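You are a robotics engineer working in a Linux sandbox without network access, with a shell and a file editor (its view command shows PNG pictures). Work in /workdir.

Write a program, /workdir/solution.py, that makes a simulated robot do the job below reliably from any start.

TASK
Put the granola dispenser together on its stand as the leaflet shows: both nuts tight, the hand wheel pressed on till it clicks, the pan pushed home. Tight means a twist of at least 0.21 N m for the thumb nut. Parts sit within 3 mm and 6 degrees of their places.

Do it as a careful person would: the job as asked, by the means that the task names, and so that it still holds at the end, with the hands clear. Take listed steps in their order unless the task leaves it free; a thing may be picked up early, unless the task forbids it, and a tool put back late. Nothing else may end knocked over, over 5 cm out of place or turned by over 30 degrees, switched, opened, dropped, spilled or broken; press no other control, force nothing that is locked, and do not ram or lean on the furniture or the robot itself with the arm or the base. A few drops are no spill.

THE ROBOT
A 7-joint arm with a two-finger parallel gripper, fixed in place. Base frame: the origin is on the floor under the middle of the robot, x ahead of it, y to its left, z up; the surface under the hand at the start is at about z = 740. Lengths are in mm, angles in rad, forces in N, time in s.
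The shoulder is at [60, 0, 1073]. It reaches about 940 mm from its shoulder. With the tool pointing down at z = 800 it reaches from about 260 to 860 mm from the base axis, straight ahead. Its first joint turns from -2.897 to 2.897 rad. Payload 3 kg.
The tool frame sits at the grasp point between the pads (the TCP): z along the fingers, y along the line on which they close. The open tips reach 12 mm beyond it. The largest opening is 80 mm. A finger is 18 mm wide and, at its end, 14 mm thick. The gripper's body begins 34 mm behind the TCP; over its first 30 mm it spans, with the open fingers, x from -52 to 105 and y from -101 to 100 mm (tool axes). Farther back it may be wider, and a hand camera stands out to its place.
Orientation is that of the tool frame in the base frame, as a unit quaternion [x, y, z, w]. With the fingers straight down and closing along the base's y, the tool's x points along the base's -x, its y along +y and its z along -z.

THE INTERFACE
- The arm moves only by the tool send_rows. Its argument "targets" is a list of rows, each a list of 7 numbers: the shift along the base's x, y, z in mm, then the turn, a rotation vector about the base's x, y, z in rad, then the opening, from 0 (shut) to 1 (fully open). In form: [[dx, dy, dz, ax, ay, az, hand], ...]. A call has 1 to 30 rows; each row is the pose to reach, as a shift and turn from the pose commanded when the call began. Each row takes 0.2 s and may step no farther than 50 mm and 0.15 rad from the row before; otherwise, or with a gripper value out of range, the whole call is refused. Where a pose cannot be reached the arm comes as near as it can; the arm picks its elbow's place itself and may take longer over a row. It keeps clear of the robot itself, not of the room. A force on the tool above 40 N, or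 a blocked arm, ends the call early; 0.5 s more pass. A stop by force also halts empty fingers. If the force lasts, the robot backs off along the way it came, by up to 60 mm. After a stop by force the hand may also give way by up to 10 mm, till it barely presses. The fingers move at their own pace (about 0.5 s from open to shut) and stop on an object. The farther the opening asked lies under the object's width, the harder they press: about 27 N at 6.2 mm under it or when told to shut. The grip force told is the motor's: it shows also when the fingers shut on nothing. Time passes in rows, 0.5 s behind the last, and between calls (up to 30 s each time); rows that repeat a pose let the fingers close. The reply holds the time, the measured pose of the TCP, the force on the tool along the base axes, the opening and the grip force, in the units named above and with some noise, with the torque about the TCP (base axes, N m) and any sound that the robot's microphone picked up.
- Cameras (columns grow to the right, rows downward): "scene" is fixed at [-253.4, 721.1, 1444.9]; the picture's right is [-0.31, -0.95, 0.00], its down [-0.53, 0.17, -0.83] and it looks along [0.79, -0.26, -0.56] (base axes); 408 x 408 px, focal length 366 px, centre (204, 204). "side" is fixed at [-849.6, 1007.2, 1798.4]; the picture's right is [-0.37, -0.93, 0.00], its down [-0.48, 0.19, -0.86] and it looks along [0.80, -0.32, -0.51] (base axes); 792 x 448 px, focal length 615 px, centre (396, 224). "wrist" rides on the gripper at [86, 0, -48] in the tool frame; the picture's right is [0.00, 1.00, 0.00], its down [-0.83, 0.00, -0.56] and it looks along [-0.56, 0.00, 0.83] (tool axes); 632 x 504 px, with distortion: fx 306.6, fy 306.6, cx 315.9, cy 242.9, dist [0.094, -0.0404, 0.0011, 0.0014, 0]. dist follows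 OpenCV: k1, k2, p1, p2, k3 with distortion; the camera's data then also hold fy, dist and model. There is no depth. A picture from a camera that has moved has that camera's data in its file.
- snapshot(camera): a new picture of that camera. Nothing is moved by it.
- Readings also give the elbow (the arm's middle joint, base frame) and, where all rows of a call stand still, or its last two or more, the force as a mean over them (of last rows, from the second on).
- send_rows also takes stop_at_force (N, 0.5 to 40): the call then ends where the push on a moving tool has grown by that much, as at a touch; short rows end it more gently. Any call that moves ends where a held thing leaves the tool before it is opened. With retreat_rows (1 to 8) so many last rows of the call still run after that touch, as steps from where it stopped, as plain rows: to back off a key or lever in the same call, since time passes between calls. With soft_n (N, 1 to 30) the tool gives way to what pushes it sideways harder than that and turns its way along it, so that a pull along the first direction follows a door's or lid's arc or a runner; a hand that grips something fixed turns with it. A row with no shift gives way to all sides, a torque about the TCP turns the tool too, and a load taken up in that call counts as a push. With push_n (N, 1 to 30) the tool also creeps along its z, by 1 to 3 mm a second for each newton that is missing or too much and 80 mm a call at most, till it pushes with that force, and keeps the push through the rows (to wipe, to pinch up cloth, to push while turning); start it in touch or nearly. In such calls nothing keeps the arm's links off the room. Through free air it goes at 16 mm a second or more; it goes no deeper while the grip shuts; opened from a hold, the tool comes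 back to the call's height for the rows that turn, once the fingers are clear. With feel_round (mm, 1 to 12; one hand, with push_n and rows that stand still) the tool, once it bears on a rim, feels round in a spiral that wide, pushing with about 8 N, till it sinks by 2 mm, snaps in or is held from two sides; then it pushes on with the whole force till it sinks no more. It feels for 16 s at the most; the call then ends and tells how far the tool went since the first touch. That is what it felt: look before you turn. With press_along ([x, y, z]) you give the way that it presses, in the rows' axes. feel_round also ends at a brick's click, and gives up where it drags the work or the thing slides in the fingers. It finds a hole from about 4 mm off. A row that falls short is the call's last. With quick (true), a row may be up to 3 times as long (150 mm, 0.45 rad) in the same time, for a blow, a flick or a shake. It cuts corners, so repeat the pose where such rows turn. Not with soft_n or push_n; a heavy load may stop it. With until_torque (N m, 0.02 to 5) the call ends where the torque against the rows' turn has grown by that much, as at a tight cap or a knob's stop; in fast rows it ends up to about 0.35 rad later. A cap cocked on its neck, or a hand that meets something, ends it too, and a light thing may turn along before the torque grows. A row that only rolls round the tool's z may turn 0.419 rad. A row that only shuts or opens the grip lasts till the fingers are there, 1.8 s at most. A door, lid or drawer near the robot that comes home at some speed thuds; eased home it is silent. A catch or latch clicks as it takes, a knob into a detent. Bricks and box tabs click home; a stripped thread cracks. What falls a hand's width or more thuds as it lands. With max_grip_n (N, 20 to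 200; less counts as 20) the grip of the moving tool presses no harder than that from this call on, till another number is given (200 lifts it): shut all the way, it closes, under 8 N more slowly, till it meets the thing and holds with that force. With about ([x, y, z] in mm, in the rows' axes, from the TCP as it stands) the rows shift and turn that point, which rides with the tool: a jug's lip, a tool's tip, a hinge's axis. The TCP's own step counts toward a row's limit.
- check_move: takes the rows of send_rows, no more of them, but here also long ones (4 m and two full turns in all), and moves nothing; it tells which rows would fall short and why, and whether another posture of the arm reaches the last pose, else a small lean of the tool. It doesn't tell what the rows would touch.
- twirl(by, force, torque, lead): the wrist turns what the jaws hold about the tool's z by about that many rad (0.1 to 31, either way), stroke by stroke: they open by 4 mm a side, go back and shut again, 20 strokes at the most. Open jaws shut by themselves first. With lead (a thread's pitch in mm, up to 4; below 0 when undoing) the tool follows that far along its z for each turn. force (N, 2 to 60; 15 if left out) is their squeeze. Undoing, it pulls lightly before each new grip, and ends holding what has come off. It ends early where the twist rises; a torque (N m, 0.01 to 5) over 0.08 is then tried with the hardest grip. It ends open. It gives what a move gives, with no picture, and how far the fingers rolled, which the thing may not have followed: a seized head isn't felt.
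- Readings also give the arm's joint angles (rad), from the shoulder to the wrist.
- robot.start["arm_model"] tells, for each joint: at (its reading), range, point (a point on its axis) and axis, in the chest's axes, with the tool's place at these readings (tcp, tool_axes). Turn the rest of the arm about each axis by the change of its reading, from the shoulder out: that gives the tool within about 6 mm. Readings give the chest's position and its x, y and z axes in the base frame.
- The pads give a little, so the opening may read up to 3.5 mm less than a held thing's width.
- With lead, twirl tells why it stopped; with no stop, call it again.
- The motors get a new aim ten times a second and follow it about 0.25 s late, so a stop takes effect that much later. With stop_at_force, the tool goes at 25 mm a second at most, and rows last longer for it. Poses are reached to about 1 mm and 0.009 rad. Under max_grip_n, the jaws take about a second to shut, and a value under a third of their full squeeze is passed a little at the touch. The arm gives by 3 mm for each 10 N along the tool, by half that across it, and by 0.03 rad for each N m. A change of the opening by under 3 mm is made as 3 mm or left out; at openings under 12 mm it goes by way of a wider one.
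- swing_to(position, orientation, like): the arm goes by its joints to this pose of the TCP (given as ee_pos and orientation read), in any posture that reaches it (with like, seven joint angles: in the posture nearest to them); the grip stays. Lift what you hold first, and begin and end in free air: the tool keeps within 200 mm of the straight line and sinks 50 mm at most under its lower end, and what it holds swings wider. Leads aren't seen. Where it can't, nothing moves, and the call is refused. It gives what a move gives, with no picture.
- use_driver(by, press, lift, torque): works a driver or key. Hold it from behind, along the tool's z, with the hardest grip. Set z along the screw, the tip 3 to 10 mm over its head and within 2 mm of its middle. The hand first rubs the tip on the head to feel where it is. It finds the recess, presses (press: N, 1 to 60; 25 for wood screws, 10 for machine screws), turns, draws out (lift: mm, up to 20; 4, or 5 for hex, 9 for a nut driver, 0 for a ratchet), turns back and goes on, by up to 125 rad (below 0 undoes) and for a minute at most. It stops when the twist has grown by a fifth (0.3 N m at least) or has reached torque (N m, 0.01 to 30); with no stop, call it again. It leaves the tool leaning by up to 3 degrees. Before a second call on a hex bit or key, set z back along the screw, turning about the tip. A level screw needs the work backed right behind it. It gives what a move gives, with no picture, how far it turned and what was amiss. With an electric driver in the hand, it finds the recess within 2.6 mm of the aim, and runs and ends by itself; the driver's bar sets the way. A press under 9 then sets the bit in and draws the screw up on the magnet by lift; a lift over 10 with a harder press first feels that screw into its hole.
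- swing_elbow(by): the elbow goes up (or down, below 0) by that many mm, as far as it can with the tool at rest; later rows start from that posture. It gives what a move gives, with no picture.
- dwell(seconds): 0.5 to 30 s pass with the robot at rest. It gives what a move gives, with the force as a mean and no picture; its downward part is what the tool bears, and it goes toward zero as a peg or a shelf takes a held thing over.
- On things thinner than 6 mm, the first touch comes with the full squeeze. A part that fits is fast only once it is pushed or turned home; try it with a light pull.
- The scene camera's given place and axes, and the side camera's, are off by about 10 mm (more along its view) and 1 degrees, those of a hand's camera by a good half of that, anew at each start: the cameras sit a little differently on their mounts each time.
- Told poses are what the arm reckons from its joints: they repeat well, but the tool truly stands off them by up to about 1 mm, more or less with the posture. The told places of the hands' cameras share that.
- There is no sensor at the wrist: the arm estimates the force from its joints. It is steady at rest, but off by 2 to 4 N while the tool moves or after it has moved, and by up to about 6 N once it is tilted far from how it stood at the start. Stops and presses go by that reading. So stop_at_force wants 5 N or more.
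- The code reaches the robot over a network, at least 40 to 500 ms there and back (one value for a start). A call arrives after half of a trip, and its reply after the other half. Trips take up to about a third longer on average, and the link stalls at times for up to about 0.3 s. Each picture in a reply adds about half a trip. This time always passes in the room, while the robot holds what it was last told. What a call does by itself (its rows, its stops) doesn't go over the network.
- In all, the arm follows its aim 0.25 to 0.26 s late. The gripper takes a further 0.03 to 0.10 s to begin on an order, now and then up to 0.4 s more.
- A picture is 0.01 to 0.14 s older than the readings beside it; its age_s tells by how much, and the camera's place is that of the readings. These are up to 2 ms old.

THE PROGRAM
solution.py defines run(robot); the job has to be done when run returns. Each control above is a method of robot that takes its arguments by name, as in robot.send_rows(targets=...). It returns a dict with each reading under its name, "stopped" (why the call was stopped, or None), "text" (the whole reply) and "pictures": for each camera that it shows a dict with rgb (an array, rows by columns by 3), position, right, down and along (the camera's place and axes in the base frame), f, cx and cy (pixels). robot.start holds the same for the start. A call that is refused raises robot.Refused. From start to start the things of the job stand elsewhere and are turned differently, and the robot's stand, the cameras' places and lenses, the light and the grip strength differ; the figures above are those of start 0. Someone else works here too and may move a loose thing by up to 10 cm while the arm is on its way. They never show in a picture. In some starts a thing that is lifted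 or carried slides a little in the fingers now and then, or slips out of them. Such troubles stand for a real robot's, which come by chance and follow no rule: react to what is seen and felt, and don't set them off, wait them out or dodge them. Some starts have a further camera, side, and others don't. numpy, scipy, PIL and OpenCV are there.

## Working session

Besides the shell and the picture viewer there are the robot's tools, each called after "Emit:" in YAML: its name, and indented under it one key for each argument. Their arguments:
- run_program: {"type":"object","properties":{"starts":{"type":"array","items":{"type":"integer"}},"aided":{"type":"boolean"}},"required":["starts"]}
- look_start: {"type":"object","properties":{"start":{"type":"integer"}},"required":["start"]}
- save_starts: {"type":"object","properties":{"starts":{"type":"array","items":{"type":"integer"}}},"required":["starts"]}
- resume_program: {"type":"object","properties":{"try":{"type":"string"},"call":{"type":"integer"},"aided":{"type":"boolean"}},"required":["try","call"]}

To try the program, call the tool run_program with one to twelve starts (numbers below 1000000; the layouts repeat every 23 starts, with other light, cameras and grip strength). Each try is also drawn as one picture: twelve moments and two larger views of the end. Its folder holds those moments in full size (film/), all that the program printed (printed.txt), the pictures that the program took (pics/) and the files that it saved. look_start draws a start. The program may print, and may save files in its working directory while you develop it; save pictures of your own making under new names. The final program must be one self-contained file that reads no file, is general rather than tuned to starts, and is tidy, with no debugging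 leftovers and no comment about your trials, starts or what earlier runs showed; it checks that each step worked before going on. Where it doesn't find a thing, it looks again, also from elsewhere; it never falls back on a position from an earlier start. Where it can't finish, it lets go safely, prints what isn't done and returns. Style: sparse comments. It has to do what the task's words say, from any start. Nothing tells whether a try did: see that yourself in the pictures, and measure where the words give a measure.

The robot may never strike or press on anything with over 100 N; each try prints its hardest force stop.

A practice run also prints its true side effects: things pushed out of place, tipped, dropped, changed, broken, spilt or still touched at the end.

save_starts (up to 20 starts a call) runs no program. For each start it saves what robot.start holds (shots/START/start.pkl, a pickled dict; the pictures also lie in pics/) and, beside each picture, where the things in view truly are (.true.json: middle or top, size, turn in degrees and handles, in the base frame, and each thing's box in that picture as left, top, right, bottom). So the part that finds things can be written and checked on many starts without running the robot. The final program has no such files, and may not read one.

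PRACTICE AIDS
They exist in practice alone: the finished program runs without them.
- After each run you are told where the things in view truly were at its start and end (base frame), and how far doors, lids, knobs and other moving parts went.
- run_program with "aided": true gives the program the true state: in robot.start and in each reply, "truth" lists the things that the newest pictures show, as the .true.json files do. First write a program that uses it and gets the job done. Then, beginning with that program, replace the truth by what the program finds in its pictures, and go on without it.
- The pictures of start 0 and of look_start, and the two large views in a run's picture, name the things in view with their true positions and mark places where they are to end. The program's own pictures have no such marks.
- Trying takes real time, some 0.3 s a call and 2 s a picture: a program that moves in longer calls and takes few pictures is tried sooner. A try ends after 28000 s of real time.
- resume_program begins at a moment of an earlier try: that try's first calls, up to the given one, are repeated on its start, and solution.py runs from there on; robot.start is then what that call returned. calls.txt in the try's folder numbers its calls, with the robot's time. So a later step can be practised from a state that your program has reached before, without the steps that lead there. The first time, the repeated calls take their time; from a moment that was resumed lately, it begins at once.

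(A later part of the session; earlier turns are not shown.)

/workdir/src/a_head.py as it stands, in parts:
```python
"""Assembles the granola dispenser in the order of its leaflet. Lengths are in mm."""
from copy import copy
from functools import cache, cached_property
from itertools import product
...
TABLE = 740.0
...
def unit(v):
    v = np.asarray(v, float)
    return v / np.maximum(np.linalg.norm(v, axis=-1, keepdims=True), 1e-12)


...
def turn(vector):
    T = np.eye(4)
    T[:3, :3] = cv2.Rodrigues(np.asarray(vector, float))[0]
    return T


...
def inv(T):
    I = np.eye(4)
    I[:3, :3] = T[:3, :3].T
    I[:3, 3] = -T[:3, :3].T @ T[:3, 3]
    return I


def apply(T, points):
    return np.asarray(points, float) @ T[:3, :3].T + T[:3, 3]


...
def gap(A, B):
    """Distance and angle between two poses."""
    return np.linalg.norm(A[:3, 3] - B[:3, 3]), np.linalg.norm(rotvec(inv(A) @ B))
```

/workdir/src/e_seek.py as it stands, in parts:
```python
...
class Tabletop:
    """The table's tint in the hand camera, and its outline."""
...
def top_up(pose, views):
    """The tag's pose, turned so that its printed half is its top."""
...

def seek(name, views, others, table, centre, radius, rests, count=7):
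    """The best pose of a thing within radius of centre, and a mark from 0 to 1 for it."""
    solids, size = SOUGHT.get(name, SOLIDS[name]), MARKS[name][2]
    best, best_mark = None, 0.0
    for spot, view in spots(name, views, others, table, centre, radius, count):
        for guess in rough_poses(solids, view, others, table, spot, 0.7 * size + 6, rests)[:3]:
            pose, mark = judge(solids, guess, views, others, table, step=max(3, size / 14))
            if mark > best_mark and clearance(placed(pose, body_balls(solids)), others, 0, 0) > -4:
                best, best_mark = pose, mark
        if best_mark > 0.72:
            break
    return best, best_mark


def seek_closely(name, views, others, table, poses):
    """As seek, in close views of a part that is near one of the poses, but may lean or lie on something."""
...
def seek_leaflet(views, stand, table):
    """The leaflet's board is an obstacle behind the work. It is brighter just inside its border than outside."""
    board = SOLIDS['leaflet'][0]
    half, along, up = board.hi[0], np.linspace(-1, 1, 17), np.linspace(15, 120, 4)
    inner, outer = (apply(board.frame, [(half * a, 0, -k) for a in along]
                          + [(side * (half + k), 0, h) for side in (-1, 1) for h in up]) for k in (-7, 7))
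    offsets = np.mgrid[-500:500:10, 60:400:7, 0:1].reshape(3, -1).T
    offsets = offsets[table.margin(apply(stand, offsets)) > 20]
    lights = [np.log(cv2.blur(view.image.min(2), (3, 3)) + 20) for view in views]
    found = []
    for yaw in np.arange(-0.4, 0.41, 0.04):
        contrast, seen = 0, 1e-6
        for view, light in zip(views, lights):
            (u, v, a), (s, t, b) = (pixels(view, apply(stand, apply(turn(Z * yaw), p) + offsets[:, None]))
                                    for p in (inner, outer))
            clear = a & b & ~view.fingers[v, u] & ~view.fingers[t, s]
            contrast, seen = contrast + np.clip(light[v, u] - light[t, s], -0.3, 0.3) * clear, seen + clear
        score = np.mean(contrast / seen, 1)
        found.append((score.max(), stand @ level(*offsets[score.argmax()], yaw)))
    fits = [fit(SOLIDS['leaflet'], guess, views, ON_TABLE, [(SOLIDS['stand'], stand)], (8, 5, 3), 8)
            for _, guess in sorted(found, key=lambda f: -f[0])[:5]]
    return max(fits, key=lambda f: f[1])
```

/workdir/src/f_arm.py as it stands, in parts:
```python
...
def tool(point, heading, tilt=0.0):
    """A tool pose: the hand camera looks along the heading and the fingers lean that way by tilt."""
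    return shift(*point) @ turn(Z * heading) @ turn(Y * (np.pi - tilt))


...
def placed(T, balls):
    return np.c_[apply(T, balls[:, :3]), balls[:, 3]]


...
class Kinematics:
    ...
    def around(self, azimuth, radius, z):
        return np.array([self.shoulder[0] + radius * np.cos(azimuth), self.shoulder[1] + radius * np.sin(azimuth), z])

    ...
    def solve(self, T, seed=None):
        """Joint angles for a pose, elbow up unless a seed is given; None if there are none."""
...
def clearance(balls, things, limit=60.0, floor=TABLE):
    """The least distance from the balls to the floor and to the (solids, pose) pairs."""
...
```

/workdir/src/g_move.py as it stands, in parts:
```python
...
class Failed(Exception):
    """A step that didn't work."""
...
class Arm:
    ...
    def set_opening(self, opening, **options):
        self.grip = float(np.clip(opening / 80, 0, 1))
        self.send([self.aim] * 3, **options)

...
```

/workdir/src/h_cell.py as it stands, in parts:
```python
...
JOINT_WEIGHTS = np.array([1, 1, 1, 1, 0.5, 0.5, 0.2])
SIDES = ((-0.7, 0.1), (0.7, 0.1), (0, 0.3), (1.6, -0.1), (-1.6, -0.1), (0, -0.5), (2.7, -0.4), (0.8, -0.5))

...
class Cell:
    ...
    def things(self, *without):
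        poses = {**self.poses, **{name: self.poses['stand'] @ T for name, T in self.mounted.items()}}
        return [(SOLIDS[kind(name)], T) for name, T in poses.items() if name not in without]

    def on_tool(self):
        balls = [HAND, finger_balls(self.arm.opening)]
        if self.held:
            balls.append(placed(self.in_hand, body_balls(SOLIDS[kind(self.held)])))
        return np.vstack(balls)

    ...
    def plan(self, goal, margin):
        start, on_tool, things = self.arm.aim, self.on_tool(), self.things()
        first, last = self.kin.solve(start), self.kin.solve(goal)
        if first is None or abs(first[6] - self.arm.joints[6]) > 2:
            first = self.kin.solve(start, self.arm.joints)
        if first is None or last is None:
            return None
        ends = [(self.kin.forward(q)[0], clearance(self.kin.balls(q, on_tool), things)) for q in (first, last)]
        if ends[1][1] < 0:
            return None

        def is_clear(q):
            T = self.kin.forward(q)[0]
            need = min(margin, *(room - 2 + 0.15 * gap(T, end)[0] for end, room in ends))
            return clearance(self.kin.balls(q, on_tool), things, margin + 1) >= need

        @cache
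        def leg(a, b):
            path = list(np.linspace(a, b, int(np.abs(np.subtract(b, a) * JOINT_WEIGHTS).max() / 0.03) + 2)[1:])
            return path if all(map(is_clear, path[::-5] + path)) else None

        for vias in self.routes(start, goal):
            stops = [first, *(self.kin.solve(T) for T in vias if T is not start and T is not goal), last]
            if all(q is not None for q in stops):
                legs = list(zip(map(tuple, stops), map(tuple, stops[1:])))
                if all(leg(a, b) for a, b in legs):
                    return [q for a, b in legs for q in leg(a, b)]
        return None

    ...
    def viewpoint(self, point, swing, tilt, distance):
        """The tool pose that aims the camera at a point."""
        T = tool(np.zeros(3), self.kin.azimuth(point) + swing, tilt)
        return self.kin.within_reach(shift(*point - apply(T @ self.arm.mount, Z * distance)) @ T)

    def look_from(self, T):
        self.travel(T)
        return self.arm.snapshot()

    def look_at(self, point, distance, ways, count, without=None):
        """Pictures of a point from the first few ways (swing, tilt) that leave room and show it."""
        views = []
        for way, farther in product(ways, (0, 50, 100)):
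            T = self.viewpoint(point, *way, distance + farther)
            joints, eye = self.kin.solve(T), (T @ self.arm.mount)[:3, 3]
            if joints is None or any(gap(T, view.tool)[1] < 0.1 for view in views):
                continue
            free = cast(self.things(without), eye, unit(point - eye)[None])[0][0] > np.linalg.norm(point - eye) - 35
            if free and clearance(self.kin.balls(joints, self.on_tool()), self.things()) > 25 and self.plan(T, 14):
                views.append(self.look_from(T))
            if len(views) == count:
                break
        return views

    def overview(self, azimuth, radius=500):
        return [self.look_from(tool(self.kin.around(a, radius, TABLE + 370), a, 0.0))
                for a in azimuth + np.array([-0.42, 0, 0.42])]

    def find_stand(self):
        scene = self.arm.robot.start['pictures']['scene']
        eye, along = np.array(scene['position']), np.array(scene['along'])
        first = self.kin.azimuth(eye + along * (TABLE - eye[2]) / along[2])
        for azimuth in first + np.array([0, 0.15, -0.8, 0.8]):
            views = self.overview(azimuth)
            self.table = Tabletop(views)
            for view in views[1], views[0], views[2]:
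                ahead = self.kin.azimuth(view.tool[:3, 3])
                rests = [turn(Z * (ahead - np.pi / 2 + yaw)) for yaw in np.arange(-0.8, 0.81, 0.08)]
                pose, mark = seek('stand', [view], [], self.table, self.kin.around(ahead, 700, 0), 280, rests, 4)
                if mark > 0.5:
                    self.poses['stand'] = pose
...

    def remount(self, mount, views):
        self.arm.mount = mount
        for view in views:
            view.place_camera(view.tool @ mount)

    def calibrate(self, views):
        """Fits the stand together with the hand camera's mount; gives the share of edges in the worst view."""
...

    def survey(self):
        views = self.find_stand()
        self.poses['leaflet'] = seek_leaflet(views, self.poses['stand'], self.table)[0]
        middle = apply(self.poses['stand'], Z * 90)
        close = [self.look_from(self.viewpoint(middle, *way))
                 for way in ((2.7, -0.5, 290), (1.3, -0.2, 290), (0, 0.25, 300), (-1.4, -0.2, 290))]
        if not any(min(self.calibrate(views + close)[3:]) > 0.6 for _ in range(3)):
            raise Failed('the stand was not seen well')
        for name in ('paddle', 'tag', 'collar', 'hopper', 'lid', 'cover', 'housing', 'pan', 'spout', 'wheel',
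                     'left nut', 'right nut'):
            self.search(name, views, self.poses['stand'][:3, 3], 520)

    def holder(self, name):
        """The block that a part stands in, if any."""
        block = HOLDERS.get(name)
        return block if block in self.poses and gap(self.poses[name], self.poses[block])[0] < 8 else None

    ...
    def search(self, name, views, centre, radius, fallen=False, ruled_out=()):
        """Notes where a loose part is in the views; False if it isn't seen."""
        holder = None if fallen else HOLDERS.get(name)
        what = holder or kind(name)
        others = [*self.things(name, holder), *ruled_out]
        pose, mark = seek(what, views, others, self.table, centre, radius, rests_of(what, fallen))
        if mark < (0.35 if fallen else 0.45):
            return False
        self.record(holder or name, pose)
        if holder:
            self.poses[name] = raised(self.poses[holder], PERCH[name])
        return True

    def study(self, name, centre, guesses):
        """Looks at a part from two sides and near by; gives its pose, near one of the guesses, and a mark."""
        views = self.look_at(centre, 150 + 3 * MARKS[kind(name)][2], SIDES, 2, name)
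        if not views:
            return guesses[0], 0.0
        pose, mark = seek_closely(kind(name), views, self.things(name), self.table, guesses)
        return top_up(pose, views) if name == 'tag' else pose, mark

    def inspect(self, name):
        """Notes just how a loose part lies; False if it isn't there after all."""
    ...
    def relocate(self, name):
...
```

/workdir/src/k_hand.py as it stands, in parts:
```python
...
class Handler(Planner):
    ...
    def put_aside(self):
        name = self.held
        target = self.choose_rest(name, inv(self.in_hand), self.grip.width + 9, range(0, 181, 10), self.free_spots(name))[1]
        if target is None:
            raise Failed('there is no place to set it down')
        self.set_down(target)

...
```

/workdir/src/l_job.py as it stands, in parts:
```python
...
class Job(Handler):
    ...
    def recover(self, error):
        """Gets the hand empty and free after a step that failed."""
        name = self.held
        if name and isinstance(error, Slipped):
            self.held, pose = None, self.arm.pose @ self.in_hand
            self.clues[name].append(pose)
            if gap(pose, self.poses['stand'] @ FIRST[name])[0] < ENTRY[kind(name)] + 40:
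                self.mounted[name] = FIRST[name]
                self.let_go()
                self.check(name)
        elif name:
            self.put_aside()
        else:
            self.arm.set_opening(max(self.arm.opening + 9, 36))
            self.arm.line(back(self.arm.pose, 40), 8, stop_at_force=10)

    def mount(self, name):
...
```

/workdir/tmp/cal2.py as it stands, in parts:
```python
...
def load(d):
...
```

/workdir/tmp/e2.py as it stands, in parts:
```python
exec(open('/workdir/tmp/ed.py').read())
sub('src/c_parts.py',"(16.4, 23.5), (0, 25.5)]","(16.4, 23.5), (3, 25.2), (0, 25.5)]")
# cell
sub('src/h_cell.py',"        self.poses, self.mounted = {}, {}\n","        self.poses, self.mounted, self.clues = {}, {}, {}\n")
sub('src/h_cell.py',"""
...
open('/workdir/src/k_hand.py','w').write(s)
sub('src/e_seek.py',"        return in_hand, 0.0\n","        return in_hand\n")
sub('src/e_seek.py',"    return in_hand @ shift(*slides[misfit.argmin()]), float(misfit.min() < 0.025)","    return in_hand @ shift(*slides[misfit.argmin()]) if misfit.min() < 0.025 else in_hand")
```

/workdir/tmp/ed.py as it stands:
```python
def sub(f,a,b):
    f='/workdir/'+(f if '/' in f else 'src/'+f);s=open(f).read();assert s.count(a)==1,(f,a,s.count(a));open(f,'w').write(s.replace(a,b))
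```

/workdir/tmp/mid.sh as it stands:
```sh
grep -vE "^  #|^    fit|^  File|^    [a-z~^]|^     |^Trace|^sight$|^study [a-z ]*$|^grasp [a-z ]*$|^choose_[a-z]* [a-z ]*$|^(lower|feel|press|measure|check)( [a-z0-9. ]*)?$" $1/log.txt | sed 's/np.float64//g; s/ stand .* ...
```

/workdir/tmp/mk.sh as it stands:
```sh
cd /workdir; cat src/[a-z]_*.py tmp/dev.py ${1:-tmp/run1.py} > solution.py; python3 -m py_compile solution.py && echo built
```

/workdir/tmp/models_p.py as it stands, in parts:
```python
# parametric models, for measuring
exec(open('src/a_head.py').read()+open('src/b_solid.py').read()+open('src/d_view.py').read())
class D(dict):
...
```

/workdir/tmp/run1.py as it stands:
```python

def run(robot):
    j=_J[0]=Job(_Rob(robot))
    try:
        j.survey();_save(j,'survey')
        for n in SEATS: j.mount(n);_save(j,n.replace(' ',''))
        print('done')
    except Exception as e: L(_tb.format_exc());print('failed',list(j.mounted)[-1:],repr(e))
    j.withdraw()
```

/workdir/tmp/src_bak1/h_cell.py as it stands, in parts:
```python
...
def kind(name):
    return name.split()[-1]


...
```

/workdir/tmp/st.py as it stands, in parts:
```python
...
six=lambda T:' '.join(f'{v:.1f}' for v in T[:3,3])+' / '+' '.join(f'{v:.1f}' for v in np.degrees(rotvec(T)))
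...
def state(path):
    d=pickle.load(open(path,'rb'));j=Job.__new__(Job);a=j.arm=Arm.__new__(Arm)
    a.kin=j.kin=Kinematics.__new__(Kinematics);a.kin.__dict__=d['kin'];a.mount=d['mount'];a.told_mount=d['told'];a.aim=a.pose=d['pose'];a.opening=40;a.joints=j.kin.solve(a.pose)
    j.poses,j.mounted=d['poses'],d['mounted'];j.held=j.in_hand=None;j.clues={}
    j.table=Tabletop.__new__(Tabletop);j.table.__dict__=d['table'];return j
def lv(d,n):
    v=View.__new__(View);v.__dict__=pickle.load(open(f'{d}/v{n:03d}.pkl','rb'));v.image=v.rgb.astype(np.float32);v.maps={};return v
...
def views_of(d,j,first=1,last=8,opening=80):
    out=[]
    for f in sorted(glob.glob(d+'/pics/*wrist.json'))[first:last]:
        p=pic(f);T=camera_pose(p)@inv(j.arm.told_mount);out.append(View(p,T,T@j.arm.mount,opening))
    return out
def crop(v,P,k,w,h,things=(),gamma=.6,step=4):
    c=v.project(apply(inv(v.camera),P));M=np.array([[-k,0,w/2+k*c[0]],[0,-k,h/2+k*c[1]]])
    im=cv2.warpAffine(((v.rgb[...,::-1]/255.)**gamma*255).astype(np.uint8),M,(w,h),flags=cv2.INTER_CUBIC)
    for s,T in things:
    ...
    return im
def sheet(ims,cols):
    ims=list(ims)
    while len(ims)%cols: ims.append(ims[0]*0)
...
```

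```bash
cd /workdir; python3 - <<'E'
exec(open('/workdir/tmp/ed.py').read())
s=open('src/h_cell.py').read()
a=s.index("    def overview(self");b=s.index("    def remount(self")
s=s[:a]+'''    def overview(self, azimuth, radius=500):
        poses = (tool(self.kin.around(a, radius, TABLE + 370), a) for a in azimuth + np.array([-0.42, 0, 0.42]))
        return [self.look_from(T) for T in poses if self.plan(T, 6)]

    def find_stand(self, views):
        self.table = Tabletop(views)
        for view in views[1:] + views[:1]:
            ahead = self.kin.azimuth(view.tool[:3, 3])
            rests = [turn(Z * (ahead - np.pi / 2 + yaw)) for yaw in np.arange(-0.8, 0.81, 0.08)]
            pose, mark = seek('stand', [view], [], self.table, self.kin.around(ahead, 700, 0), 280, rests, 4)
            if mark > 0.5:
                self.poses['stand'] = pose
                return True
        return False

'''+s[b:]
a=s.index("    def survey(self");b=s.index("    def holder(self")
s=s[:a]+'''    def measure_stand(self, views):
        """Looks at the stand from all round, to know its place and the camera's mount to a fraction of a mm."""
        self.poses['leaflet'] = seek_leaflet(views, self.poses['stand'], self.table)
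        centre = apply(self.poses['stand'], Z * 90)
        poses = (self.viewpoint(centre, *way) for way in ALL_ROUND)
        close = [self.look_from(T) for T in poses if self.plan(T, 6)]
        if len(close) < 3 or not any(min(self.calibrate(views + close)[len(views):]) > 0.6 for _ in range(3)):
            return False
        self.poses['leaflet'] = seek_leaflet(views + close, self.poses['stand'], self.table)
        return True

    def survey(self):
        """Finds the stand and the parts, beginning where the scene camera looks."""
        scene = self.arm.robot.start['pictures']['scene']
        eye, along = np.array(scene['position']), np.array(scene['along'])
        first = self.kin.azimuth(eye + along * (TABLE - eye[2]) / along[2])
        for azimuth in first + np.array([0, 0.15, -0.15, -0.8, 0.8]):
            self.arm.mount = self.arm.told_mount
            views = self.overview(azimuth)
            if views and self.find_stand(views) and self.measure_stand(views):
                break
        else:
            raise Failed('the stand was not found')
        centre = self.poses['stand'][:3, 3]
        for name in 2 * EASIEST_FIRST:
            if name not in self.poses:
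                self.search(name, views, centre, 520)
        for name in EASIEST_FIRST:
            if name not in self.poses:
                with suppress(Failed):
                    self.relocate(name)

'''+s[b:]
open('src/h_cell.py','w').write(s)
sub('h_cell.py','''SIDES = (''','''ALL_ROUND = ((2.7, -0.5, 290), (1.3, -0.2, 290), (0, 0.25, 300), (-1.4, -0.2, 290))
EASIEST_FIRST = ('paddle', 'tag', 'collar', 'hopper', 'lid', 'cover', 'housing', 'wheel', 'pan', 'left nut',
                 'right nut', 'spout')
SIDES = (''')
sub('h_cell.py',"if mark < (0.35 if fallen else 0.45):","if mark < (0.35 if fallen else 0.58):")
sub('h_cell.py','''        if first is None or last is None:
            return None
''','''        if last is None:
            return None
        first = self.arm.joints if first is None else first
''')
sub('h_cell.py','''            joints, eye = self.kin.solve(T), (T @ self.arm.mount)[:3, 3]
            if joints is None or any(gap(T, view.tool)[1] < 0.1 for view in views):
                continue
''','''            joints, (axis, eye) = self.kin.solve(T), (T @ self.arm.mount)[:3, 2:].T
            if joints is None or unit(point - eye) @ axis < 0.9 or any(gap(T, view.tool)[1] < 0.1 for view in views):
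                continue
''')
sub('h_cell.py','''        if not views:
            return guesses[0], 0.0
        pose, mark = seek_closely(kind(name), views, self.things(name), self.table, guesses)
        return top_up(pose, views) if name == 'tag' else pose, mark''','''        if not views:
            return guesses[0], 0.0
        pose, mark = seek_closely(kind(name), views, self.things(name), self.table, guesses)
        if pose is None:
            return guesses[0], 0.0
        return top_up(pose, views) if name == 'tag' else pose, mark - 0.15 * (len(views) < 2)''')
sub('a_head.py',"from copy import copy\n","from contextlib import suppress\nfrom copy import copy\n")
sub('e_seek.py',"return max(fits, key=lambda f: f[1])","return max(fits, key=lambda f: f[1])[0]")
sub('e_seek.py',"rests, count=7):","rests, count=12):")
sub('e_seek.py',"if best_mark > 0.72:","if best_mark > 0.7:")
sub('l_job.py','''        else:
            self.arm.set_opening(max(self.arm.opening + 9, 36))''','''        elif clearance(placed(self.arm.pose, self.on_tool()), self.things()) < 25:
            self.arm.set_opening(max(self.arm.opening + 9, 36))''')
sub('l_job.py','''            try:
                self.put_aside()
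            except Failed:
                pass
''','''            with suppress(Failed):
                self.put_aside()
''')
E
cat > tmp/p13.py <<'E'
exec(open('/workdir/tmp/st.py').read())
for d in sorted(glob.glob('runs/016_*')+glob.glob('runs/025_*')):
    j=state(d+'/state_survey.pkl');vs=views_of(d,j,1,8);t=time.time()
    old=j.poses;j.poses={'stand':old['stand']}
    j.poses['leaflet']=seek_leaflet(vs,j.poses['stand'],j.table)
    for name in 2*EASIEST_FIRST:
        if name not in j.poses: j.search(name,vs[:3],j.poses['stand'][:3,3],520)
    print(d,six(inv(j.poses['stand'])@j.poses['leaflet']),{n:(round(gap(old[n],j.poses[n])[0]) if n in j.poses else None) for n in EASIEST_FIRST if n not in j.poses or gap(old[n],j.poses[n])[0]>2},round(time.time()-t,1))
E
python3 tmp/p13.py
```

```text
runs/016_start1 -280.2 191.8 1.2 / 0.1 -0.0 -2.2 {} 8.8
runs/016_start25 -305.9 197.0 0.7 / -0.0 -0.0 2.1 {} 8.6
runs/016_start29 -310.8 185.6 0.9 / -0.0 0.1 -2.4 {} 9.7
runs/025_start46 -315.0 193.9 1.3 / 0.0 -0.0 -3.0 {} 8.8
runs/025_start48 -305.9 197.7 0.5 / 0.0 0.0 2.1 {} 8.6
runs/025_start49 -313.4 187.3 1.1 / -0.0 0.0 -2.5 {} 8.8
runs/025_start50 -267.5 191.0 1.3 / 0.0 -0.1 -1.4 {} 9.7
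runs/025_start51 -194.2 178.4 1.5 / 0.0 -0.1 0.5 {} 9.2
runs/025_start53 -232.8 192.3 0.9 / -0.1 -0.1 -3.4 {'spout': 501} 9.4
```

```bash
cd /workdir; bash tmp/mk.sh
```

```text
built
```

Emit:
run_program:
  starts: [52,76,54,55,56,57,58,59,60,61,62,63]

```text
start 52: the program ran to its end; ended at 913 s after 434 calls; force stops 0; side effects: none; picture: runs/026_start52/film.png
truly, at the start (base frame, mm): steel spout middle [560.0, 102.0, 760.0], turned -61.0 degrees; wheel housing middle [611.0, 345.0, 762.0], turned -117.0 degrees; housing cover middle [732.0, 358.0, 760.0], turned -93.0 degrees; paddle wheel middle [735.0, 232.0, 761.0], turned -89.0 degrees; sealing collar middle [513.0, -53.0, 751.0], turned -56.0 degrees; clear hopper middle [867.0, -159.0, 799.0], turned -80.0 degrees; hopper lid middle [797.0, -316.0, 756.0], turned -81.0 degrees; spill pan middle [832.0, 395.0, 748.0], turned 0.0 degrees; granola name tag middle [841.0, 242.0, 764.0], turned -87.0 degrees; thumb nut middle [514.0, -246.0, 747.0], turned -81.0 degrees; thumb nut middle [523.0, -319.0, 747.0], turned -65.0 degrees; black hand wheel middle [631.0, -201.0, 753.0], turned -125.0 degrees
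truly, at the end (base frame, mm): steel spout middle [734.0, 30.0, 847.0], turned -31.0 degrees; wheel housing middle [735.0, 30.0, 877.0], turned -89.0 degrees; housing cover middle [735.0, 30.0, 919.0], turned -90.0 degrees; paddle wheel middle [726.0, 30.0, 892.0], turned -90.0 degrees; sealing collar middle [735.0, 30.0, 937.0], turned -57.0 degrees; clear hopper middle [735.0, 30.0, 984.0], turned 0.0 degrees; hopper lid middle [735.0, 29.0, 1048.0], turned -51.0 degrees; spill pan middle [727.0, 30.0, 756.0], turned -90.0 degrees; granola name tag middle [673.0, 119.0, 772.0], turned -90.0 degrees; thumb nut middle [735.0, 94.0, 915.0], turned 67.0 degrees; thumb nut middle [735.0, -34.0, 915.0], turned 90.0 degrees; black hand wheel middle [687.0, 29.0, 892.0], turned 90.0 degrees
done

start 76: the program ran to its end; ended at 923 s after 419 calls; force stops 0; side effects: none; picture: runs/026_start76/film.png
truly, at the start (base frame, mm): steel spout middle [392.0, 379.0, 760.0], turned -16.0 degrees; wheel housing middle [312.0, 584.0, 762.0], turned -25.0 degrees; housing cover middle [407.0, 640.0, 760.0], turned -45.0 degrees; paddle wheel middle [494.0, 536.0, 761.0], turned -35.0 degrees; sealing collar middle [544.0, 253.0, 751.0], turned -38.0 degrees; clear hopper middle [837.0, 368.0, 799.0], turned -76.0 degrees; hopper lid middle [897.0, 189.0, 756.0], turned -65.0 degrees; spill pan middle [478.0, 706.0, 748.0], turned 40.0 degrees; granola name tag middle [583.0, 590.0, 764.0], turned -24.0 degrees; thumb nut middle [730.0, 25.0, 747.0], turned -30.0 degrees; thumb nut middle [851.0, 79.0, 747.0], turned -27.0 degrees; black hand wheel middle [682.0, 114.0, 753.0], turned -36.0 degrees
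truly, at the end (base frame, mm): steel spout middle [639.0, 400.0, 847.0], turned -61.0 degrees; wheel housing middle [640.0, 400.0, 877.0], turned -45.0 degrees; housing cover middle [640.0, 399.0, 919.0], turned -45.0 degrees; paddle wheel middle [633.0, 393.0, 892.0], turned -45.0 degrees; sealing collar middle [640.0, 399.0, 937.0], turned -38.0 degrees; clear hopper middle [639.0, 399.0, 984.0], turned -74.0 degrees; hopper lid middle [639.0, 399.0, 1048.0], turned -49.0 degrees; spill pan middle [634.0, 394.0, 756.0], turned -45.0 degrees; granola name tag middle [533.0, 418.0, 772.0], turned -45.0 degrees; thumb nut middle [685.0, 354.0, 915.0], turned 139.0 degrees; thumb nut middle [595.0, 445.0, 915.0], turned 141.0 degrees; black hand wheel middle [606.0, 365.0, 892.0], turned -45.0 degrees
done

start 54: the program ran to its end; ended at 953 s after 389 calls; force stops 0; side effects: none; picture: runs/026_start54/film.png
truly, at the start (base frame, mm): steel spout middle [447.0, 386.0, 760.0], turned -16.0 degrees; wheel housing middle [296.0, 446.0, 762.0], turned -16.0 degrees; housing cover middle [415.0, 638.0, 760.0], turned -47.0 degrees; paddle wheel middle [485.0, 542.0, 761.0], turned -41.0 degrees; sealing collar middle [610.0, 203.0, 751.0], turned -46.0 degrees; clear hopper middle [775.0, 291.0, 799.0], turned -49.0 degrees; hopper lid middle [905.0, 205.0, 756.0], turned -71.0 degrees; spill pan middle [491.0, 702.0, 748.0], turned 39.0 degrees; granola name tag middle [640.0, 616.0, 764.0], turned -32.0 degrees; thumb nut middle [709.0, 99.0, 747.0], turned -41.0 degrees; thumb nut middle [783.0, 74.0, 747.0], turned -37.0 degrees; black hand wheel middle [692.0, 174.0, 753.0], turned -73.0 degrees
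truly, at the end (base frame, mm): steel spout middle [640.0, 400.0, 847.0], turned -61.0 degrees; wheel housing middle [640.0, 401.0, 877.0], turned -45.0 degrees; housing cover middle [640.0, 399.0, 919.0], turned -45.0 degrees; paddle wheel middle [633.0, 393.0, 892.0], turned -44.0 degrees; sealing collar middle [640.0, 400.0, 937.0], turned -30.0 degrees; clear hopper middle [641.0, 400.0, 984.0], turned -31.0 degrees; hopper lid middle [641.0, 400.0, 1048.0], turned 64.0 degrees; spill pan middle [634.0, 394.0, 756.0], turned -45.0 degrees; granola name tag middle [640.0, 616.0, 764.0], turned -32.0 degrees; thumb nut middle [685.0, 354.0, 915.0], turned 115.0 degrees; thumb nut middle [595.0, 445.0, 915.0], turned 140.0 degrees; black hand wheel middle [606.0, 365.0, 892.0], turned -44.0 degrees
failed ['pan'] Failed('no free way')

start 55: the program ran to its end; ended at 1040 s after 511 calls; force stops 0; side effects: none; picture: runs/026_start55/film.png
truly, at the start (base frame, mm): steel spout middle [448.0, 372.0, 760.0], turned -42.0 degrees; wheel housing middle [288.0, 529.0, 762.0], turned -17.0 degrees; housing cover middle [366.0, 655.0, 760.0], turned -40.0 degrees; paddle wheel middle [505.0, 549.0, 761.0], turned -22.0 degrees; sealing collar middle [564.0, 239.0, 751.0], turned -38.0 degrees; clear hopper middle [820.0, 316.0, 799.0], turned -48.0 degrees; hopper lid middle [896.0, 177.0, 756.0], turned -50.0 degrees; spill pan middle [477.0, 718.0, 748.0], turned 53.0 degrees; granola name tag middle [562.0, 617.0, 764.0], turned -53.0 degrees; thumb nut middle [769.0, 87.0, 747.0], turned -61.0 degrees; thumb nut middle [714.0, 53.0, 747.0], turned -51.0 degrees; black hand wheel middle [660.0, 175.0, 753.0], turned -32.0 degrees
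truly, at the end (base frame, mm): steel spout middle [640.0, 400.0, 847.0], turned -87.0 degrees; wheel housing middle [640.0, 401.0, 877.0], turned -45.0 degrees; housing cover middle [640.0, 399.0, 919.0], turned -45.0 degrees; paddle wheel middle [633.0, 393.0, 892.0], turned -45.0 degrees; sealing collar middle [640.0, 399.0, 937.0], turned -41.0 degrees; clear hopper middle [640.0, 400.0, 984.0], turned -105.0 degrees; hopper lid middle [640.0, 400.0, 1048.0], turned -20.0 degrees; spill pan middle [634.0, 394.0, 756.0], turned -45.0 degrees; granola name tag middle [533.0, 419.0, 772.0], turned -45.0 degrees; thumb nut middle [685.0, 354.0, 915.0], turned 107.0 degrees; thumb nut middle [595.0, 445.0, 915.0], turned 113.0 degrees; black hand wheel middle [606.0, 365.0, 892.0], turned -45.0 degrees
done

start 56: the program ran to its end; ended at 1699 s after 431 calls; force stops 0; side effects: none; picture: runs/026_start56/film.png
truly, at the start (base frame, mm): steel spout middle [430.0, 314.0, 760.0], turned -54.0 degrees; wheel housing middle [339.0, 548.0, 762.0], turned -30.0 degrees; housing cover middle [374.0, 675.0, 760.0], turned -48.0 degrees; paddle wheel middle [536.0, 543.0, 761.0], turned -39.0 degrees; sealing collar middle [566.0, 257.0, 751.0], turned -75.0 degrees; clear hopper middle [769.0, 290.0, 799.0], turned -43.0 degrees; hopper lid middle [917.0, 231.0, 756.0], turned -55.0 degrees; spill pan middle [475.0, 714.0, 748.0], turned 47.0 degrees; granola name tag middle [651.0, 596.0, 764.0], turned -55.0 degrees; thumb nut middle [773.0, 88.0, 747.0], turned -22.0 degrees; thumb nut middle [844.0, 104.0, 747.0], turned -18.0 degrees; black hand wheel middle [619.0, 151.0, 753.0], turned -11.0 degrees
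truly, at the end (base frame, mm): steel spout middle [639.0, 400.0, 847.0], turned 0.0 degrees; wheel housing middle [640.0, 399.0, 877.0], turned -45.0 degrees; housing cover middle [617.0, 565.0, 772.0], turned -7.0 degrees; paddle wheel middle [633.0, 392.0, 892.0], turned -45.0 degrees; sealing collar middle [566.0, 257.0, 751.0], turned -75.0 degrees; clear hopper middle [769.0, 290.0, 799.0], turned -43.0 degrees; hopper lid middle [917.0, 231.0, 756.0], turned -55.0 degrees; spill pan middle [475.0, 714.0, 748.0], turned 47.0 degrees; granola name tag middle [664.0, 613.0, 764.0], turned -56.0 degrees; thumb nut middle [773.0, 88.0, 747.0], turned -22.0 degrees; thumb nut middle [844.0, 104.0, 747.0], turned -18.0 degrees; black hand wheel middle [619.0, 151.0, 753.0], turned -11.0 degrees
failed ['paddle'] Failed('it was not found')

start 57: the program ran to its end; ended at 987 s after 490 calls; force stops 0; side effects: none; picture: runs/026_start57/film.png
truly, at the start (base frame, mm): steel spout middle [489.0, 355.0, 760.0], turned -46.0 degrees; wheel housing middle [288.0, 571.0, 762.0], turned -68.0 degrees; housing cover middle [386.0, 659.0, 760.0], turned -47.0 degrees; paddle wheel middle [497.0, 534.0, 761.0], turned -7.0 degrees; sealing collar middle [657.0, 239.0, 751.0], turned -70.0 degrees; clear hopper middle [784.0, 285.0, 799.0], turned -38.0 degrees; hopper lid middle [875.0, 186.0, 756.0], turned -45.0 degrees; spill pan middle [477.0, 705.0, 748.0], turned 47.0 degrees; granola name tag middle [574.0, 591.0, 764.0], turned -26.0 degrees; thumb nut middle [814.0, 103.0, 747.0], turned -55.0 degrees; thumb nut middle [830.0, 46.0, 747.0], turned -38.0 degrees; black hand wheel middle [686.0, 151.0, 753.0], turned -73.0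 degrees
truly, at the end (base frame, mm): steel spout middle [639.0, 400.0, 847.0], turned -91.0 degrees; wheel housing middle [640.0, 400.0, 877.0], turned -45.0 degrees; housing cover middle [640.0, 399.0, 919.0], turned -45.0 degrees; paddle wheel middle [634.0, 393.0, 892.0], turned -45.0 degrees; sealing collar middle [641.0, 399.0, 937.0], turned -85.0 degrees; clear hopper middle [641.0, 399.0, 984.0], turned -14.0 degrees; hopper lid middle [641.0, 399.0, 1048.0], turned -29.0 degrees; spill pan middle [634.0, 394.0, 756.0], turned -45.0 degrees; granola name tag middle [534.0, 418.0, 772.0], turned 135.0 degrees; thumb nut middle [595.0, 445.0, 915.0], turned 107.0 degrees; thumb nut middle [685.0, 354.0, 915.0], turned 130.0 degrees; black hand wheel middle [606.0, 366.0, 892.0], turned -45.0 degrees
done

start 58: the program ran to its end; ended at 1326 s after 358 calls; force stops 0; side effects: none; picture: runs/026_start58/film.png
truly, at the start (base frame, mm): steel spout middle [485.0, 331.0, 760.0], turned -68.0 degrees; wheel housing middle [340.0, 546.0, 762.0], turned -70.0 degrees; housing cover middle [379.0, 663.0, 760.0], turned -46.0 degrees; paddle wheel middle [504.0, 554.0, 761.0], turned -62.0 degrees; sealing collar middle [598.0, 181.0, 751.0], turned -35.0 degrees; clear hopper middle [830.0, 313.0, 799.0], turned -46.0 degrees; hopper lid middle [898.0, 174.0, 756.0], turned -46.0 degrees; spill pan middle [464.0, 724.0, 748.0], turned 51.0 degrees; granola name tag middle [560.0, 623.0, 764.0], turned -55.0 degrees; thumb nut middle [802.0, 117.0, 747.0], turned -38.0 degrees; thumb nut middle [736.0, 59.0, 747.0], turned -23.0 degrees; black hand wheel middle [643.0, 113.0, 753.0], turned -35.0 degrees
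truly, at the end (base frame, mm): steel spout middle [639.0, 400.0, 847.0], turned -113.0 degrees; wheel housing middle [639.0, 400.0, 877.0], turned -45.0 degrees; housing cover middle [573.0, 561.0, 769.0], turned 156.0 degrees; paddle wheel middle [632.0, 394.0, 892.0], turned -45.0 degrees; sealing collar middle [598.0, 181.0, 751.0], turned -35.0 degrees; clear hopper middle [830.0, 313.0, 799.0], turned -46.0 degrees; hopper lid middle [898.0, 174.0, 756.0], turned -46.0 degrees; spill pan middle [464.0, 724.0, 748.0], turned 51.0 degrees; granola name tag middle [573.0, 635.0, 764.0], turned -37.0 degrees; thumb nut middle [802.0, 117.0, 747.0], turned -38.0 degrees; thumb nut middle [736.0, 59.0, 747.0], turned -23.0 degrees; black hand wheel middle [643.0, 113.0, 753.0], turned -35.0 degrees
failed ['paddle'] Failed('it was not found')

start 59: the program ran to its end; ended at 1068 s after 445 calls; force stops 0; side effects: none; picture: runs/026_start59/film.png
truly, at the start (base frame, mm): steel spout middle [433.0, 350.0, 760.0], turned -29.0 degrees; wheel housing middle [333.0, 460.0, 762.0], turned -48.0 degrees; housing cover middle [348.0, 620.0, 760.0], turned -15.0 degrees; paddle wheel middle [511.0, 543.0, 761.0], turned -48.0 degrees; sealing collar middle [573.0, 260.0, 751.0], turned -8.0 degrees; clear hopper middle [804.0, 310.0, 799.0], turned -41.0 degrees; hopper lid middle [885.0, 158.0, 756.0], turned -38.0 degrees; spill pan middle [492.0, 683.0, 748.0], turned 46.0 degrees; granola name tag middle [625.0, 604.0, 764.0], turned -22.0 degrees; thumb nut middle [773.0, 86.0, 747.0], turned -34.0 degrees; thumb nut middle [702.0, 51.0, 747.0], turned -24.0 degrees; black hand wheel middle [639.0, 105.0, 753.0], turned -68.0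 degrees
truly, at the end (base frame, mm): steel spout middle [640.0, 399.0, 847.0], turned -74.0 degrees; wheel housing middle [640.0, 400.0, 877.0], turned -45.0 degrees; housing cover middle [640.0, 400.0, 919.0], turned -45.0 degrees; paddle wheel middle [633.0, 394.0, 892.0], turned -45.0 degrees; sealing collar middle [639.0, 400.0, 937.0], turned -8.0 degrees; clear hopper middle [639.0, 400.0, 984.0], turned 2.0 degrees; hopper lid middle [638.0, 401.0, 1048.0], turned -19.0 degrees; spill pan middle [635.0, 394.0, 756.0], turned -45.0 degrees; granola name tag middle [533.0, 419.0, 772.0], turned -45.0 degrees; thumb nut middle [685.0, 354.0, 915.0], turned 138.0 degrees; thumb nut middle [595.0, 445.0, 915.0], turned 146.0 degrees; black hand wheel middle [606.0, 366.0, 892.0], turned -45.0 degrees
done

start 60: the program ran to its end; ended at 858 s after 428 calls; force stops 0; side effects: none; picture: runs/026_start60/film.png
truly, at the start (base frame, mm): steel spout middle [446.0, 388.0, 760.0], turned -78.0 degrees; wheel housing middle [305.0, 462.0, 762.0], turned -21.0 degrees; housing cover middle [339.0, 610.0, 760.0], turned -23.0 degrees; paddle wheel middle [491.0, 550.0, 761.0], turned -38.0 degrees; sealing collar middle [532.0, 221.0, 751.0], turned -40.0 degrees; clear hopper middle [783.0, 263.0, 799.0], turned -44.0 degrees; hopper lid middle [898.0, 185.0, 756.0], turned -34.0 degrees; spill pan middle [493.0, 707.0, 748.0], turned 43.0 degrees; granola name tag middle [604.0, 603.0, 764.0], turned -72.0 degrees; thumb nut middle [778.0, 95.0, 747.0], turned -45.0 degrees; thumb nut middle [784.0, 23.0, 747.0], turned -44.0 degrees; black hand wheel middle [651.0, 142.0, 753.0], turned -50.0 degrees
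truly, at the end (base frame, mm): steel spout middle [639.0, 400.0, 847.0], turned -15.0 degrees; wheel housing middle [640.0, 400.0, 877.0], turned -45.0 degrees; housing cover middle [640.0, 400.0, 919.0], turned -45.0 degrees; paddle wheel middle [634.0, 394.0, 892.0], turned -44.0 degrees; sealing collar middle [641.0, 401.0, 937.0], turned -40.0 degrees; clear hopper middle [640.0, 401.0, 984.0], turned -31.0 degrees; hopper lid middle [641.0, 401.0, 1048.0], turned -19.0 degrees; spill pan middle [634.0, 394.0, 756.0], turned -45.0 degrees; granola name tag middle [533.0, 419.0, 772.0], turned -45.0 degrees; thumb nut middle [595.0, 445.0, 915.0], turned 93.0 degrees; thumb nut middle [685.0, 354.0, 915.0], turned 129.0 degrees; black hand wheel middle [606.0, 366.0, 892.0], turned -44.0 degrees
done

start 61: the program ran to its end; ended at 907 s after 419 calls; force stops 0; side effects: none; picture: runs/026_start61/film.png
truly, at the start (base frame, mm): steel spout middle [445.0, 429.0, 760.0], turned -45.0 degrees; wheel housing middle [325.0, 531.0, 762.0], turned -70.0 degrees; housing cover middle [385.0, 650.0, 760.0], turned -54.0 degrees; paddle wheel middle [509.0, 535.0, 761.0], turned -36.0 degrees; sealing collar middle [563.0, 167.0, 751.0], turned -22.0 degrees; clear hopper middle [795.0, 288.0, 799.0], turned -53.0 degrees; hopper lid middle [902.0, 192.0, 756.0], turned -26.0 degrees; spill pan middle [478.0, 708.0, 748.0], turned 44.0 degrees; granola name tag middle [569.0, 635.0, 764.0], turned -23.0 degrees; thumb nut middle [698.0, 86.0, 747.0], turned -57.0 degrees; thumb nut middle [769.0, -17.0, 747.0], turned -11.0 degrees; black hand wheel middle [643.0, 124.0, 753.0], turned -58.0 degrees
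truly, at the end (base frame, mm): steel spout middle [640.0, 400.0, 847.0], turned -91.0 degrees; wheel housing middle [641.0, 399.0, 877.0], turned -45.0 degrees; housing cover middle [640.0, 399.0, 919.0], turned -45.0 degrees; paddle wheel middle [635.0, 392.0, 892.0], turned -44.0 degrees; sealing collar middle [641.0, 398.0, 937.0], turned -15.0 degrees; clear hopper middle [641.0, 398.0, 984.0], turned -21.0 degrees; hopper lid middle [641.0, 399.0, 1048.0], turned -11.0 degrees; spill pan middle [634.0, 394.0, 756.0], turned -45.0 degrees; granola name tag middle [534.0, 418.0, 772.0], turned -45.0 degrees; thumb nut middle [595.0, 445.0, 915.0], turned 99.0 degrees; thumb nut middle [685.0, 354.0, 915.0], turned 164.0 degrees; black hand wheel middle [607.0, 364.0, 892.0], turned -44.0 degrees
done

start 62: the program ran to its end; ended at 891 s after 417 calls; force stops 0; side effects: none; picture: runs/026_start62/film.png
truly, at the start (base frame, mm): steel spout middle [411.0, 430.0, 760.0], turned -75.0 degrees; wheel housing middle [243.0, 614.0, 762.0], turned -21.0 degrees; housing cover middle [323.0, 699.0, 760.0], turned -46.0 degrees; paddle wheel middle [450.0, 616.0, 761.0], turned -62.0 degrees; sealing collar middle [454.0, 282.0, 751.0], turned -62.0 degrees; clear hopper middle [744.0, 373.0, 799.0], turned -39.0 degrees; hopper lid middle [867.0, 300.0, 756.0], turned -47.0 degrees; spill pan middle [424.0, 752.0, 748.0], turned 45.0 degrees; granola name tag middle [568.0, 663.0, 764.0], turned -55.0 degrees; thumb nut middle [747.0, 191.0, 747.0], turned -41.0 degrees; thumb nut middle [686.0, 122.0, 747.0], turned -36.0 degrees; black hand wheel middle [691.0, 272.0, 753.0], turned -39.0 degrees
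truly, at the end (base frame, mm): steel spout middle [569.0, 471.0, 847.0], turned -120.0 degrees; wheel housing middle [570.0, 470.0, 877.0], turned -45.0 degrees; housing cover middle [569.0, 469.0, 919.0], turned -45.0 degrees; paddle wheel middle [563.0, 464.0, 892.0], turned -45.0 degrees; sealing collar middle [569.0, 470.0, 937.0], turned -47.0 degrees; clear hopper middle [569.0, 470.0, 984.0], turned -28.0 degrees; hopper lid middle [569.0, 470.0, 1048.0], turned -17.0 degrees; spill pan middle [564.0, 465.0, 756.0], turned -45.0 degrees; granola name tag middle [462.0, 489.0, 772.0], turned -45.0 degrees; thumb nut middle [614.0, 425.0, 915.0], turned 110.0 degrees; thumb nut middle [524.0, 516.0, 915.0], turned 133.0 degrees; black hand wheel middle [535.0, 436.0, 892.0], turned 135.0 degrees
done

start 63: the program ran to its end; ended at 984 s after 437 calls; force stops 0; side effects: none; picture: runs/026_start63/film.png
truly, at the start (base frame, mm): steel spout middle [407.0, 356.0, 760.0], turned -40.0 degrees; wheel housing middle [332.0, 565.0, 762.0], turned -29.0 degrees; housing cover middle [396.0, 654.0, 760.0], turned -48.0 degrees; paddle wheel middle [523.0, 547.0, 761.0], turned -54.0 degrees; sealing collar middle [594.0, 175.0, 751.0], turned -60.0 degrees; clear hopper middle [776.0, 294.0, 799.0], turned -47.0 degrees; hopper lid middle [915.0, 203.0, 756.0], turned -56.0 degrees; spill pan middle [460.0, 739.0, 748.0], turned 44.0 degrees; granola name tag middle [636.0, 601.0, 764.0], turned -52.0 degrees; thumb nut middle [712.0, 48.0, 747.0], turned -57.0 degrees; thumb nut middle [772.0, 7.0, 747.0], turned -53.0 degrees; black hand wheel middle [692.0, 238.0, 753.0], turned -32.0 degrees
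truly, at the end (base frame, mm): steel spout middle [639.0, 400.0, 847.0], turned -85.0 degrees; wheel housing middle [640.0, 399.0, 877.0], turned -45.0 degrees; housing cover middle [639.0, 400.0, 919.0], turned -45.0 degrees; paddle wheel middle [634.0, 393.0, 892.0], turned -45.0 degrees; sealing collar middle [639.0, 400.0, 937.0], turned -45.0 degrees; clear hopper middle [639.0, 400.0, 984.0], turned -30.0 degrees; hopper lid middle [639.0, 399.0, 1048.0], turned 64.0 degrees; spill pan middle [634.0, 394.0, 756.0], turned -45.0 degrees; granola name tag middle [534.0, 419.0, 772.0], turned -45.0 degrees; thumb nut middle [595.0, 445.0, 915.0], turned 109.0 degrees; thumb nut middle [685.0, 354.0, 915.0], turned 117.0 degrees; black hand wheel middle [606.0, 365.0, 892.0], turned -45.0 degrees
done
```

```bash
cd /workdir; for s in 56 58; do echo == $s; bash tmp/mid.sh runs/026_start$s | sed -n '/STATE paddle/,$p' | head -32; done; echo == 54; bash tmp/mid.sh runs/026_start54 | sed -n '/STATE pan/,$p' | head -20
```

```text
== 56
STATE paddle call 139
pick cover
grasp -> (True, 't0/a0 w58')
insert 2.0
insert RAISED Slipped('it slipped out of the fingers')
recover
NOTE recover Slipped('it slipped out of the fingers') cover
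pick cover
relocate cover
study -> ((0.46), 'tip', 0, '652.9 545.6 740.4 / 0.0 0.0 173.6')
study -> ((0.42), 'tip', 0, '467.7 689.0 739.9 / 0.0 0.0 33.9')
study -> ((0.41), 'tip', 0, '462.9 883.1 740.1 / -0.0 0.0 118.1')
relocate RAISED Failed('it was not found')
pick RAISED Failed('it was not found')
recover
NOTE recover Failed('it was not found') None
pick cover
relocate cover
study -> ((0.46), 'tip', 0, '666.3 540.1 739.9 / 0.0 -0.0 159.4')
study -> ((0.4), 'tip', 0, '472.4 685.4 739.8 / 0.0 0.0 41.9')
study -> ((0.34), 'tip', 4, '566.7 542.9 759.8 / -2.1 -3.0 25.2')
study -> ((0.47), 'tip', 2, '471.5 882.2 736.9 / 1.8 1.6 122.8')
relocate RAISED Failed('it was not found')
pick RAISED Failed('it was not found')
recover
NOTE recover Failed('it was not found') None
pick cover
relocate cover
study -> ((0.41), 'tip', 0, '471.5 685.2 740.1 / 0.0 0.0 35.9')
study -> ((0.44), 'tip', 0, '452.7 870.8 739.9 / -0.0 0.0 138.3')
study -> ((0.43), 'tip', 3, '624.3 565.3 753.5 / -2.3 2.2 9.1')
relocate RAISED Failed('it was not found')
== 58
STATE paddle call 75
pick cover
grasp -> (True, 't0/a0 w58')
insert 2.0
insert RAISED Slipped('it slipped out of the fingers')
recover
NOTE recover Slipped('it slipped out of the fingers') cover
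pick cover
relocate cover
study -> ((0.4), 'tip', 5, '573.0 564.0 749.6 / 3.0 -6.1 134.8')
study -> ((0.41), 'tip', 1, '484.2 824.2 746.4 / -0.8 0.5 48.2')
study -> ((0.37), 'tip', 0, '448.4 719.7 739.9 / 0.0 -0.0 99.7')
study -> ((0.49), 'tip', 0, '732.4 617.7 740.0 / -0.0 -0.0 146.3')
study -> ((0.32), 'tip', 5, '677.6 600.2 761.4 / 1.0 6.2 123.6')
relocate RAISED Failed('it was not found')
pick RAISED Failed('it was not found')
recover
NOTE recover Failed('it was not found') None
pick cover
relocate cover
study -> ((0.4), 'tip', 2, '572.6 561.6 753.1 / 2.6 0.4 133.0')
study -> ((0.5), 'tip', 7, '484.9 826.4 749.2 / -3.6 6.0 45.9')
study -> ((0.44), 'tip', 4, '688.8 607.0 760.7 / 1.8 5.5 138.1')
relocate RAISED Failed('it was not found')
pick RAISED Failed('it was not found')
recover
NOTE recover Failed('it was not found') None
pick cover
relocate cover
study -> ((0.42), 'tip', 0, '574.1 562.3 740.2 / 0.0 -0.0 115.1')
study -> ((0.41), 'tip', 6, '491.7 805.8 752.2 / -5.6 -2.0 28.6')
study -> ((0.39), 'tip', 11, '738.2 579.2 757.5 / 11.1 -0.3 60.6')
== 54
STATE pan call 379
pick tag
choose_draw -> ((6.2), 't25/a0 w70')
grasp RAISED Failed('no free way')
pick RAISED Failed('no free way')
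recover
NOTE recover Failed('no free way') None
pick tag
choose_draw -> ((6.2), 't25/a0 w70')
grasp RAISED Failed('no free way')
pick RAISED Failed('no free way')
recover
NOTE recover Failed('no free way') None
pick tag
choose_draw -> ((6.2), 't25/a0 w70')
grasp RAISED Failed('no free way')
pick RAISED Failed('no free way')
recover
NOTE recover Failed('no free way') None
pick tag
```

```bash
cd /workdir; for d in runs/025_* runs/026_*; do echo -n "$d: "; grep -E "^NOTE recover|^check -> False|^relocate [a-z ]*$" $d/log.txt | sed "s/NOTE recover //; s/Slipped('it slipped out of the fingers')/SLIP/" | uniq | head -8 | tr '\n' ';'; echo; done | cut -c1-260
```

```text
runs/025_start46: SLIP left nut;relocate left nut;SLIP collar;relocate collar;
runs/025_start48: 
runs/025_start49: relocate housing;
runs/025_start50: SLIP pan;relocate pan;
runs/025_start51: relocate spout;
runs/025_start53: Failed('no grip within reach') None;relocate spout;Failed('no grip within reach') None;relocate spout;Failed('no free way') None;relocate spout;Failed('no free way') None;relocate spout;
runs/026_start52: relocate spout;
runs/026_start54: Failed('no free way') None;
runs/026_start55: Failed('it does not go in') hopper;relocate hopper;relocate lid;
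runs/026_start56: SLIP spout;relocate spout;SLIP cover;relocate cover;Failed('it was not found') None;relocate cover;Failed('it was not found') None;relocate cover;
runs/026_start57: SLIP lid;relocate lid;Failed('it does not go in') tag;relocate tag;
runs/026_start58: SLIP cover;relocate cover;Failed('it was not found') None;relocate cover;Failed('it was not found') None;relocate cover;Failed('it was not found') None;relocate cover;
runs/026_start59: SLIP lid;relocate lid;SLIP pan;relocate pan;
runs/026_start60: SLIP spout;relocate spout;
runs/026_start61: relocate spout;
runs/026_start62: 
runs/026_start63: 
runs/026_start76: 
```

```bash
cd /workdir; cat > tmp/p14.py <<'E'
exec(open('/workdir/tmp/st.py').read())
ims=[]
for s,P in ((56,(617,565,772)),(58,(573,561,769))):
    d=f'runs/026_start{s}';j=state(d+'/state_paddle.pkl');F=pickle.load(open(d+'/fits.pkl','rb'))
    c=[(i,f) for i,f in enumerate(F) if f[0]=='cover' and np.linalg.norm(f[3][:2,3]-P[:2])<30]
    print([(i,f[1]) for i,f in c])
    for i,f in c[:3]: ims.append(crop(lv(d,f[1]),np.array(P,float),1.5,470,380,gamma=.9))
sheet(ims,3)
E
python3 tmp/p14.py; grep -h "left the tool" runs/02[56]_*/log.txt | cut -c1-120
```

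```text
[(63, 63), (64, 64), (71, 71), (72, 72), (83, 83), (84, 84)]
[(32, 32), (33, 33), (42, 42), (43, 43), (48, 48), (49, 49), (54, 54), (55, 55), (62, 62), (63, 63), (72, 72), (73, 73), (76, 76), (77, 77)]
  #102 send_6  t232 p[767.3, 71.8, 769.2] F[-0.8, -0.7, -1.5] T[0.27, 0.05, -0.11] o0.0 g31.0 stopped in row 1: the held
  #311 send_6  t728 p[629.3, 232.1, 780.9] F[-0.4, 0.1, -0.6] T[0.09, 0.04, -0.01] o0.0 g29.8 stopped in row 1: the held
  #380 send_30  t780 p[442.5, 537.9, 875.6] F[-0.3, 1.5, 0.4] T[-0.34, -0.09, -0.07] o0.0 g27.5 stopped in row 5: the he
  #27 send_21  t74 p[526.3, 320.7, 947.2] F[-1.0, 0.7, -0.5] T[0.1, -0.05, 0.08] o0.0 g29.0 heard: thud stopped in row 1
  #150 send_21  t370 p[588.1, 480.4, 983.9] F[0.4, -0.2, 0.8] T[0.1, 0.13, 0.03] o0.0 g25.5 stopped in row 17: the held 
  #334 send_22  t690 p[877.7, 188.6, 1031.4] F[-0.5, 0.3, 0.7] T[-0.19, -0.16, -0.04] o0.0 g25.1 heard: thud stopped in 
  #86 send_20  t195 p[582.6, 484.1, 984.4] F[-1.3, -0.1, 0.0] T[-0.07, -0.02, -0.1] o0.0 g31.9 stopped in row 16: the he
  #342 send_23  t813 p[894.2, 161.0, 890.9] F[1.9, -1.8, -0.7] T[-0.01, 0.26, 0.06] o0.0 g27.1 stopped in row 4: the hel
  #388 send_30  t924 p[450.9, 312.8, 915.1] F[0.8, -0.1, -0.8] T[-0.01, 0.04, 0.03] o0.0 g26.0 heard: thud stopped in ro
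  #25 send_21  t62 p[417.2, 352.6, 924.8] F[-0.7, 1.5, -0.8] T[-0.11, -0.02, 0.14] o37.7 g0.1 heard: thud stopped in row
```

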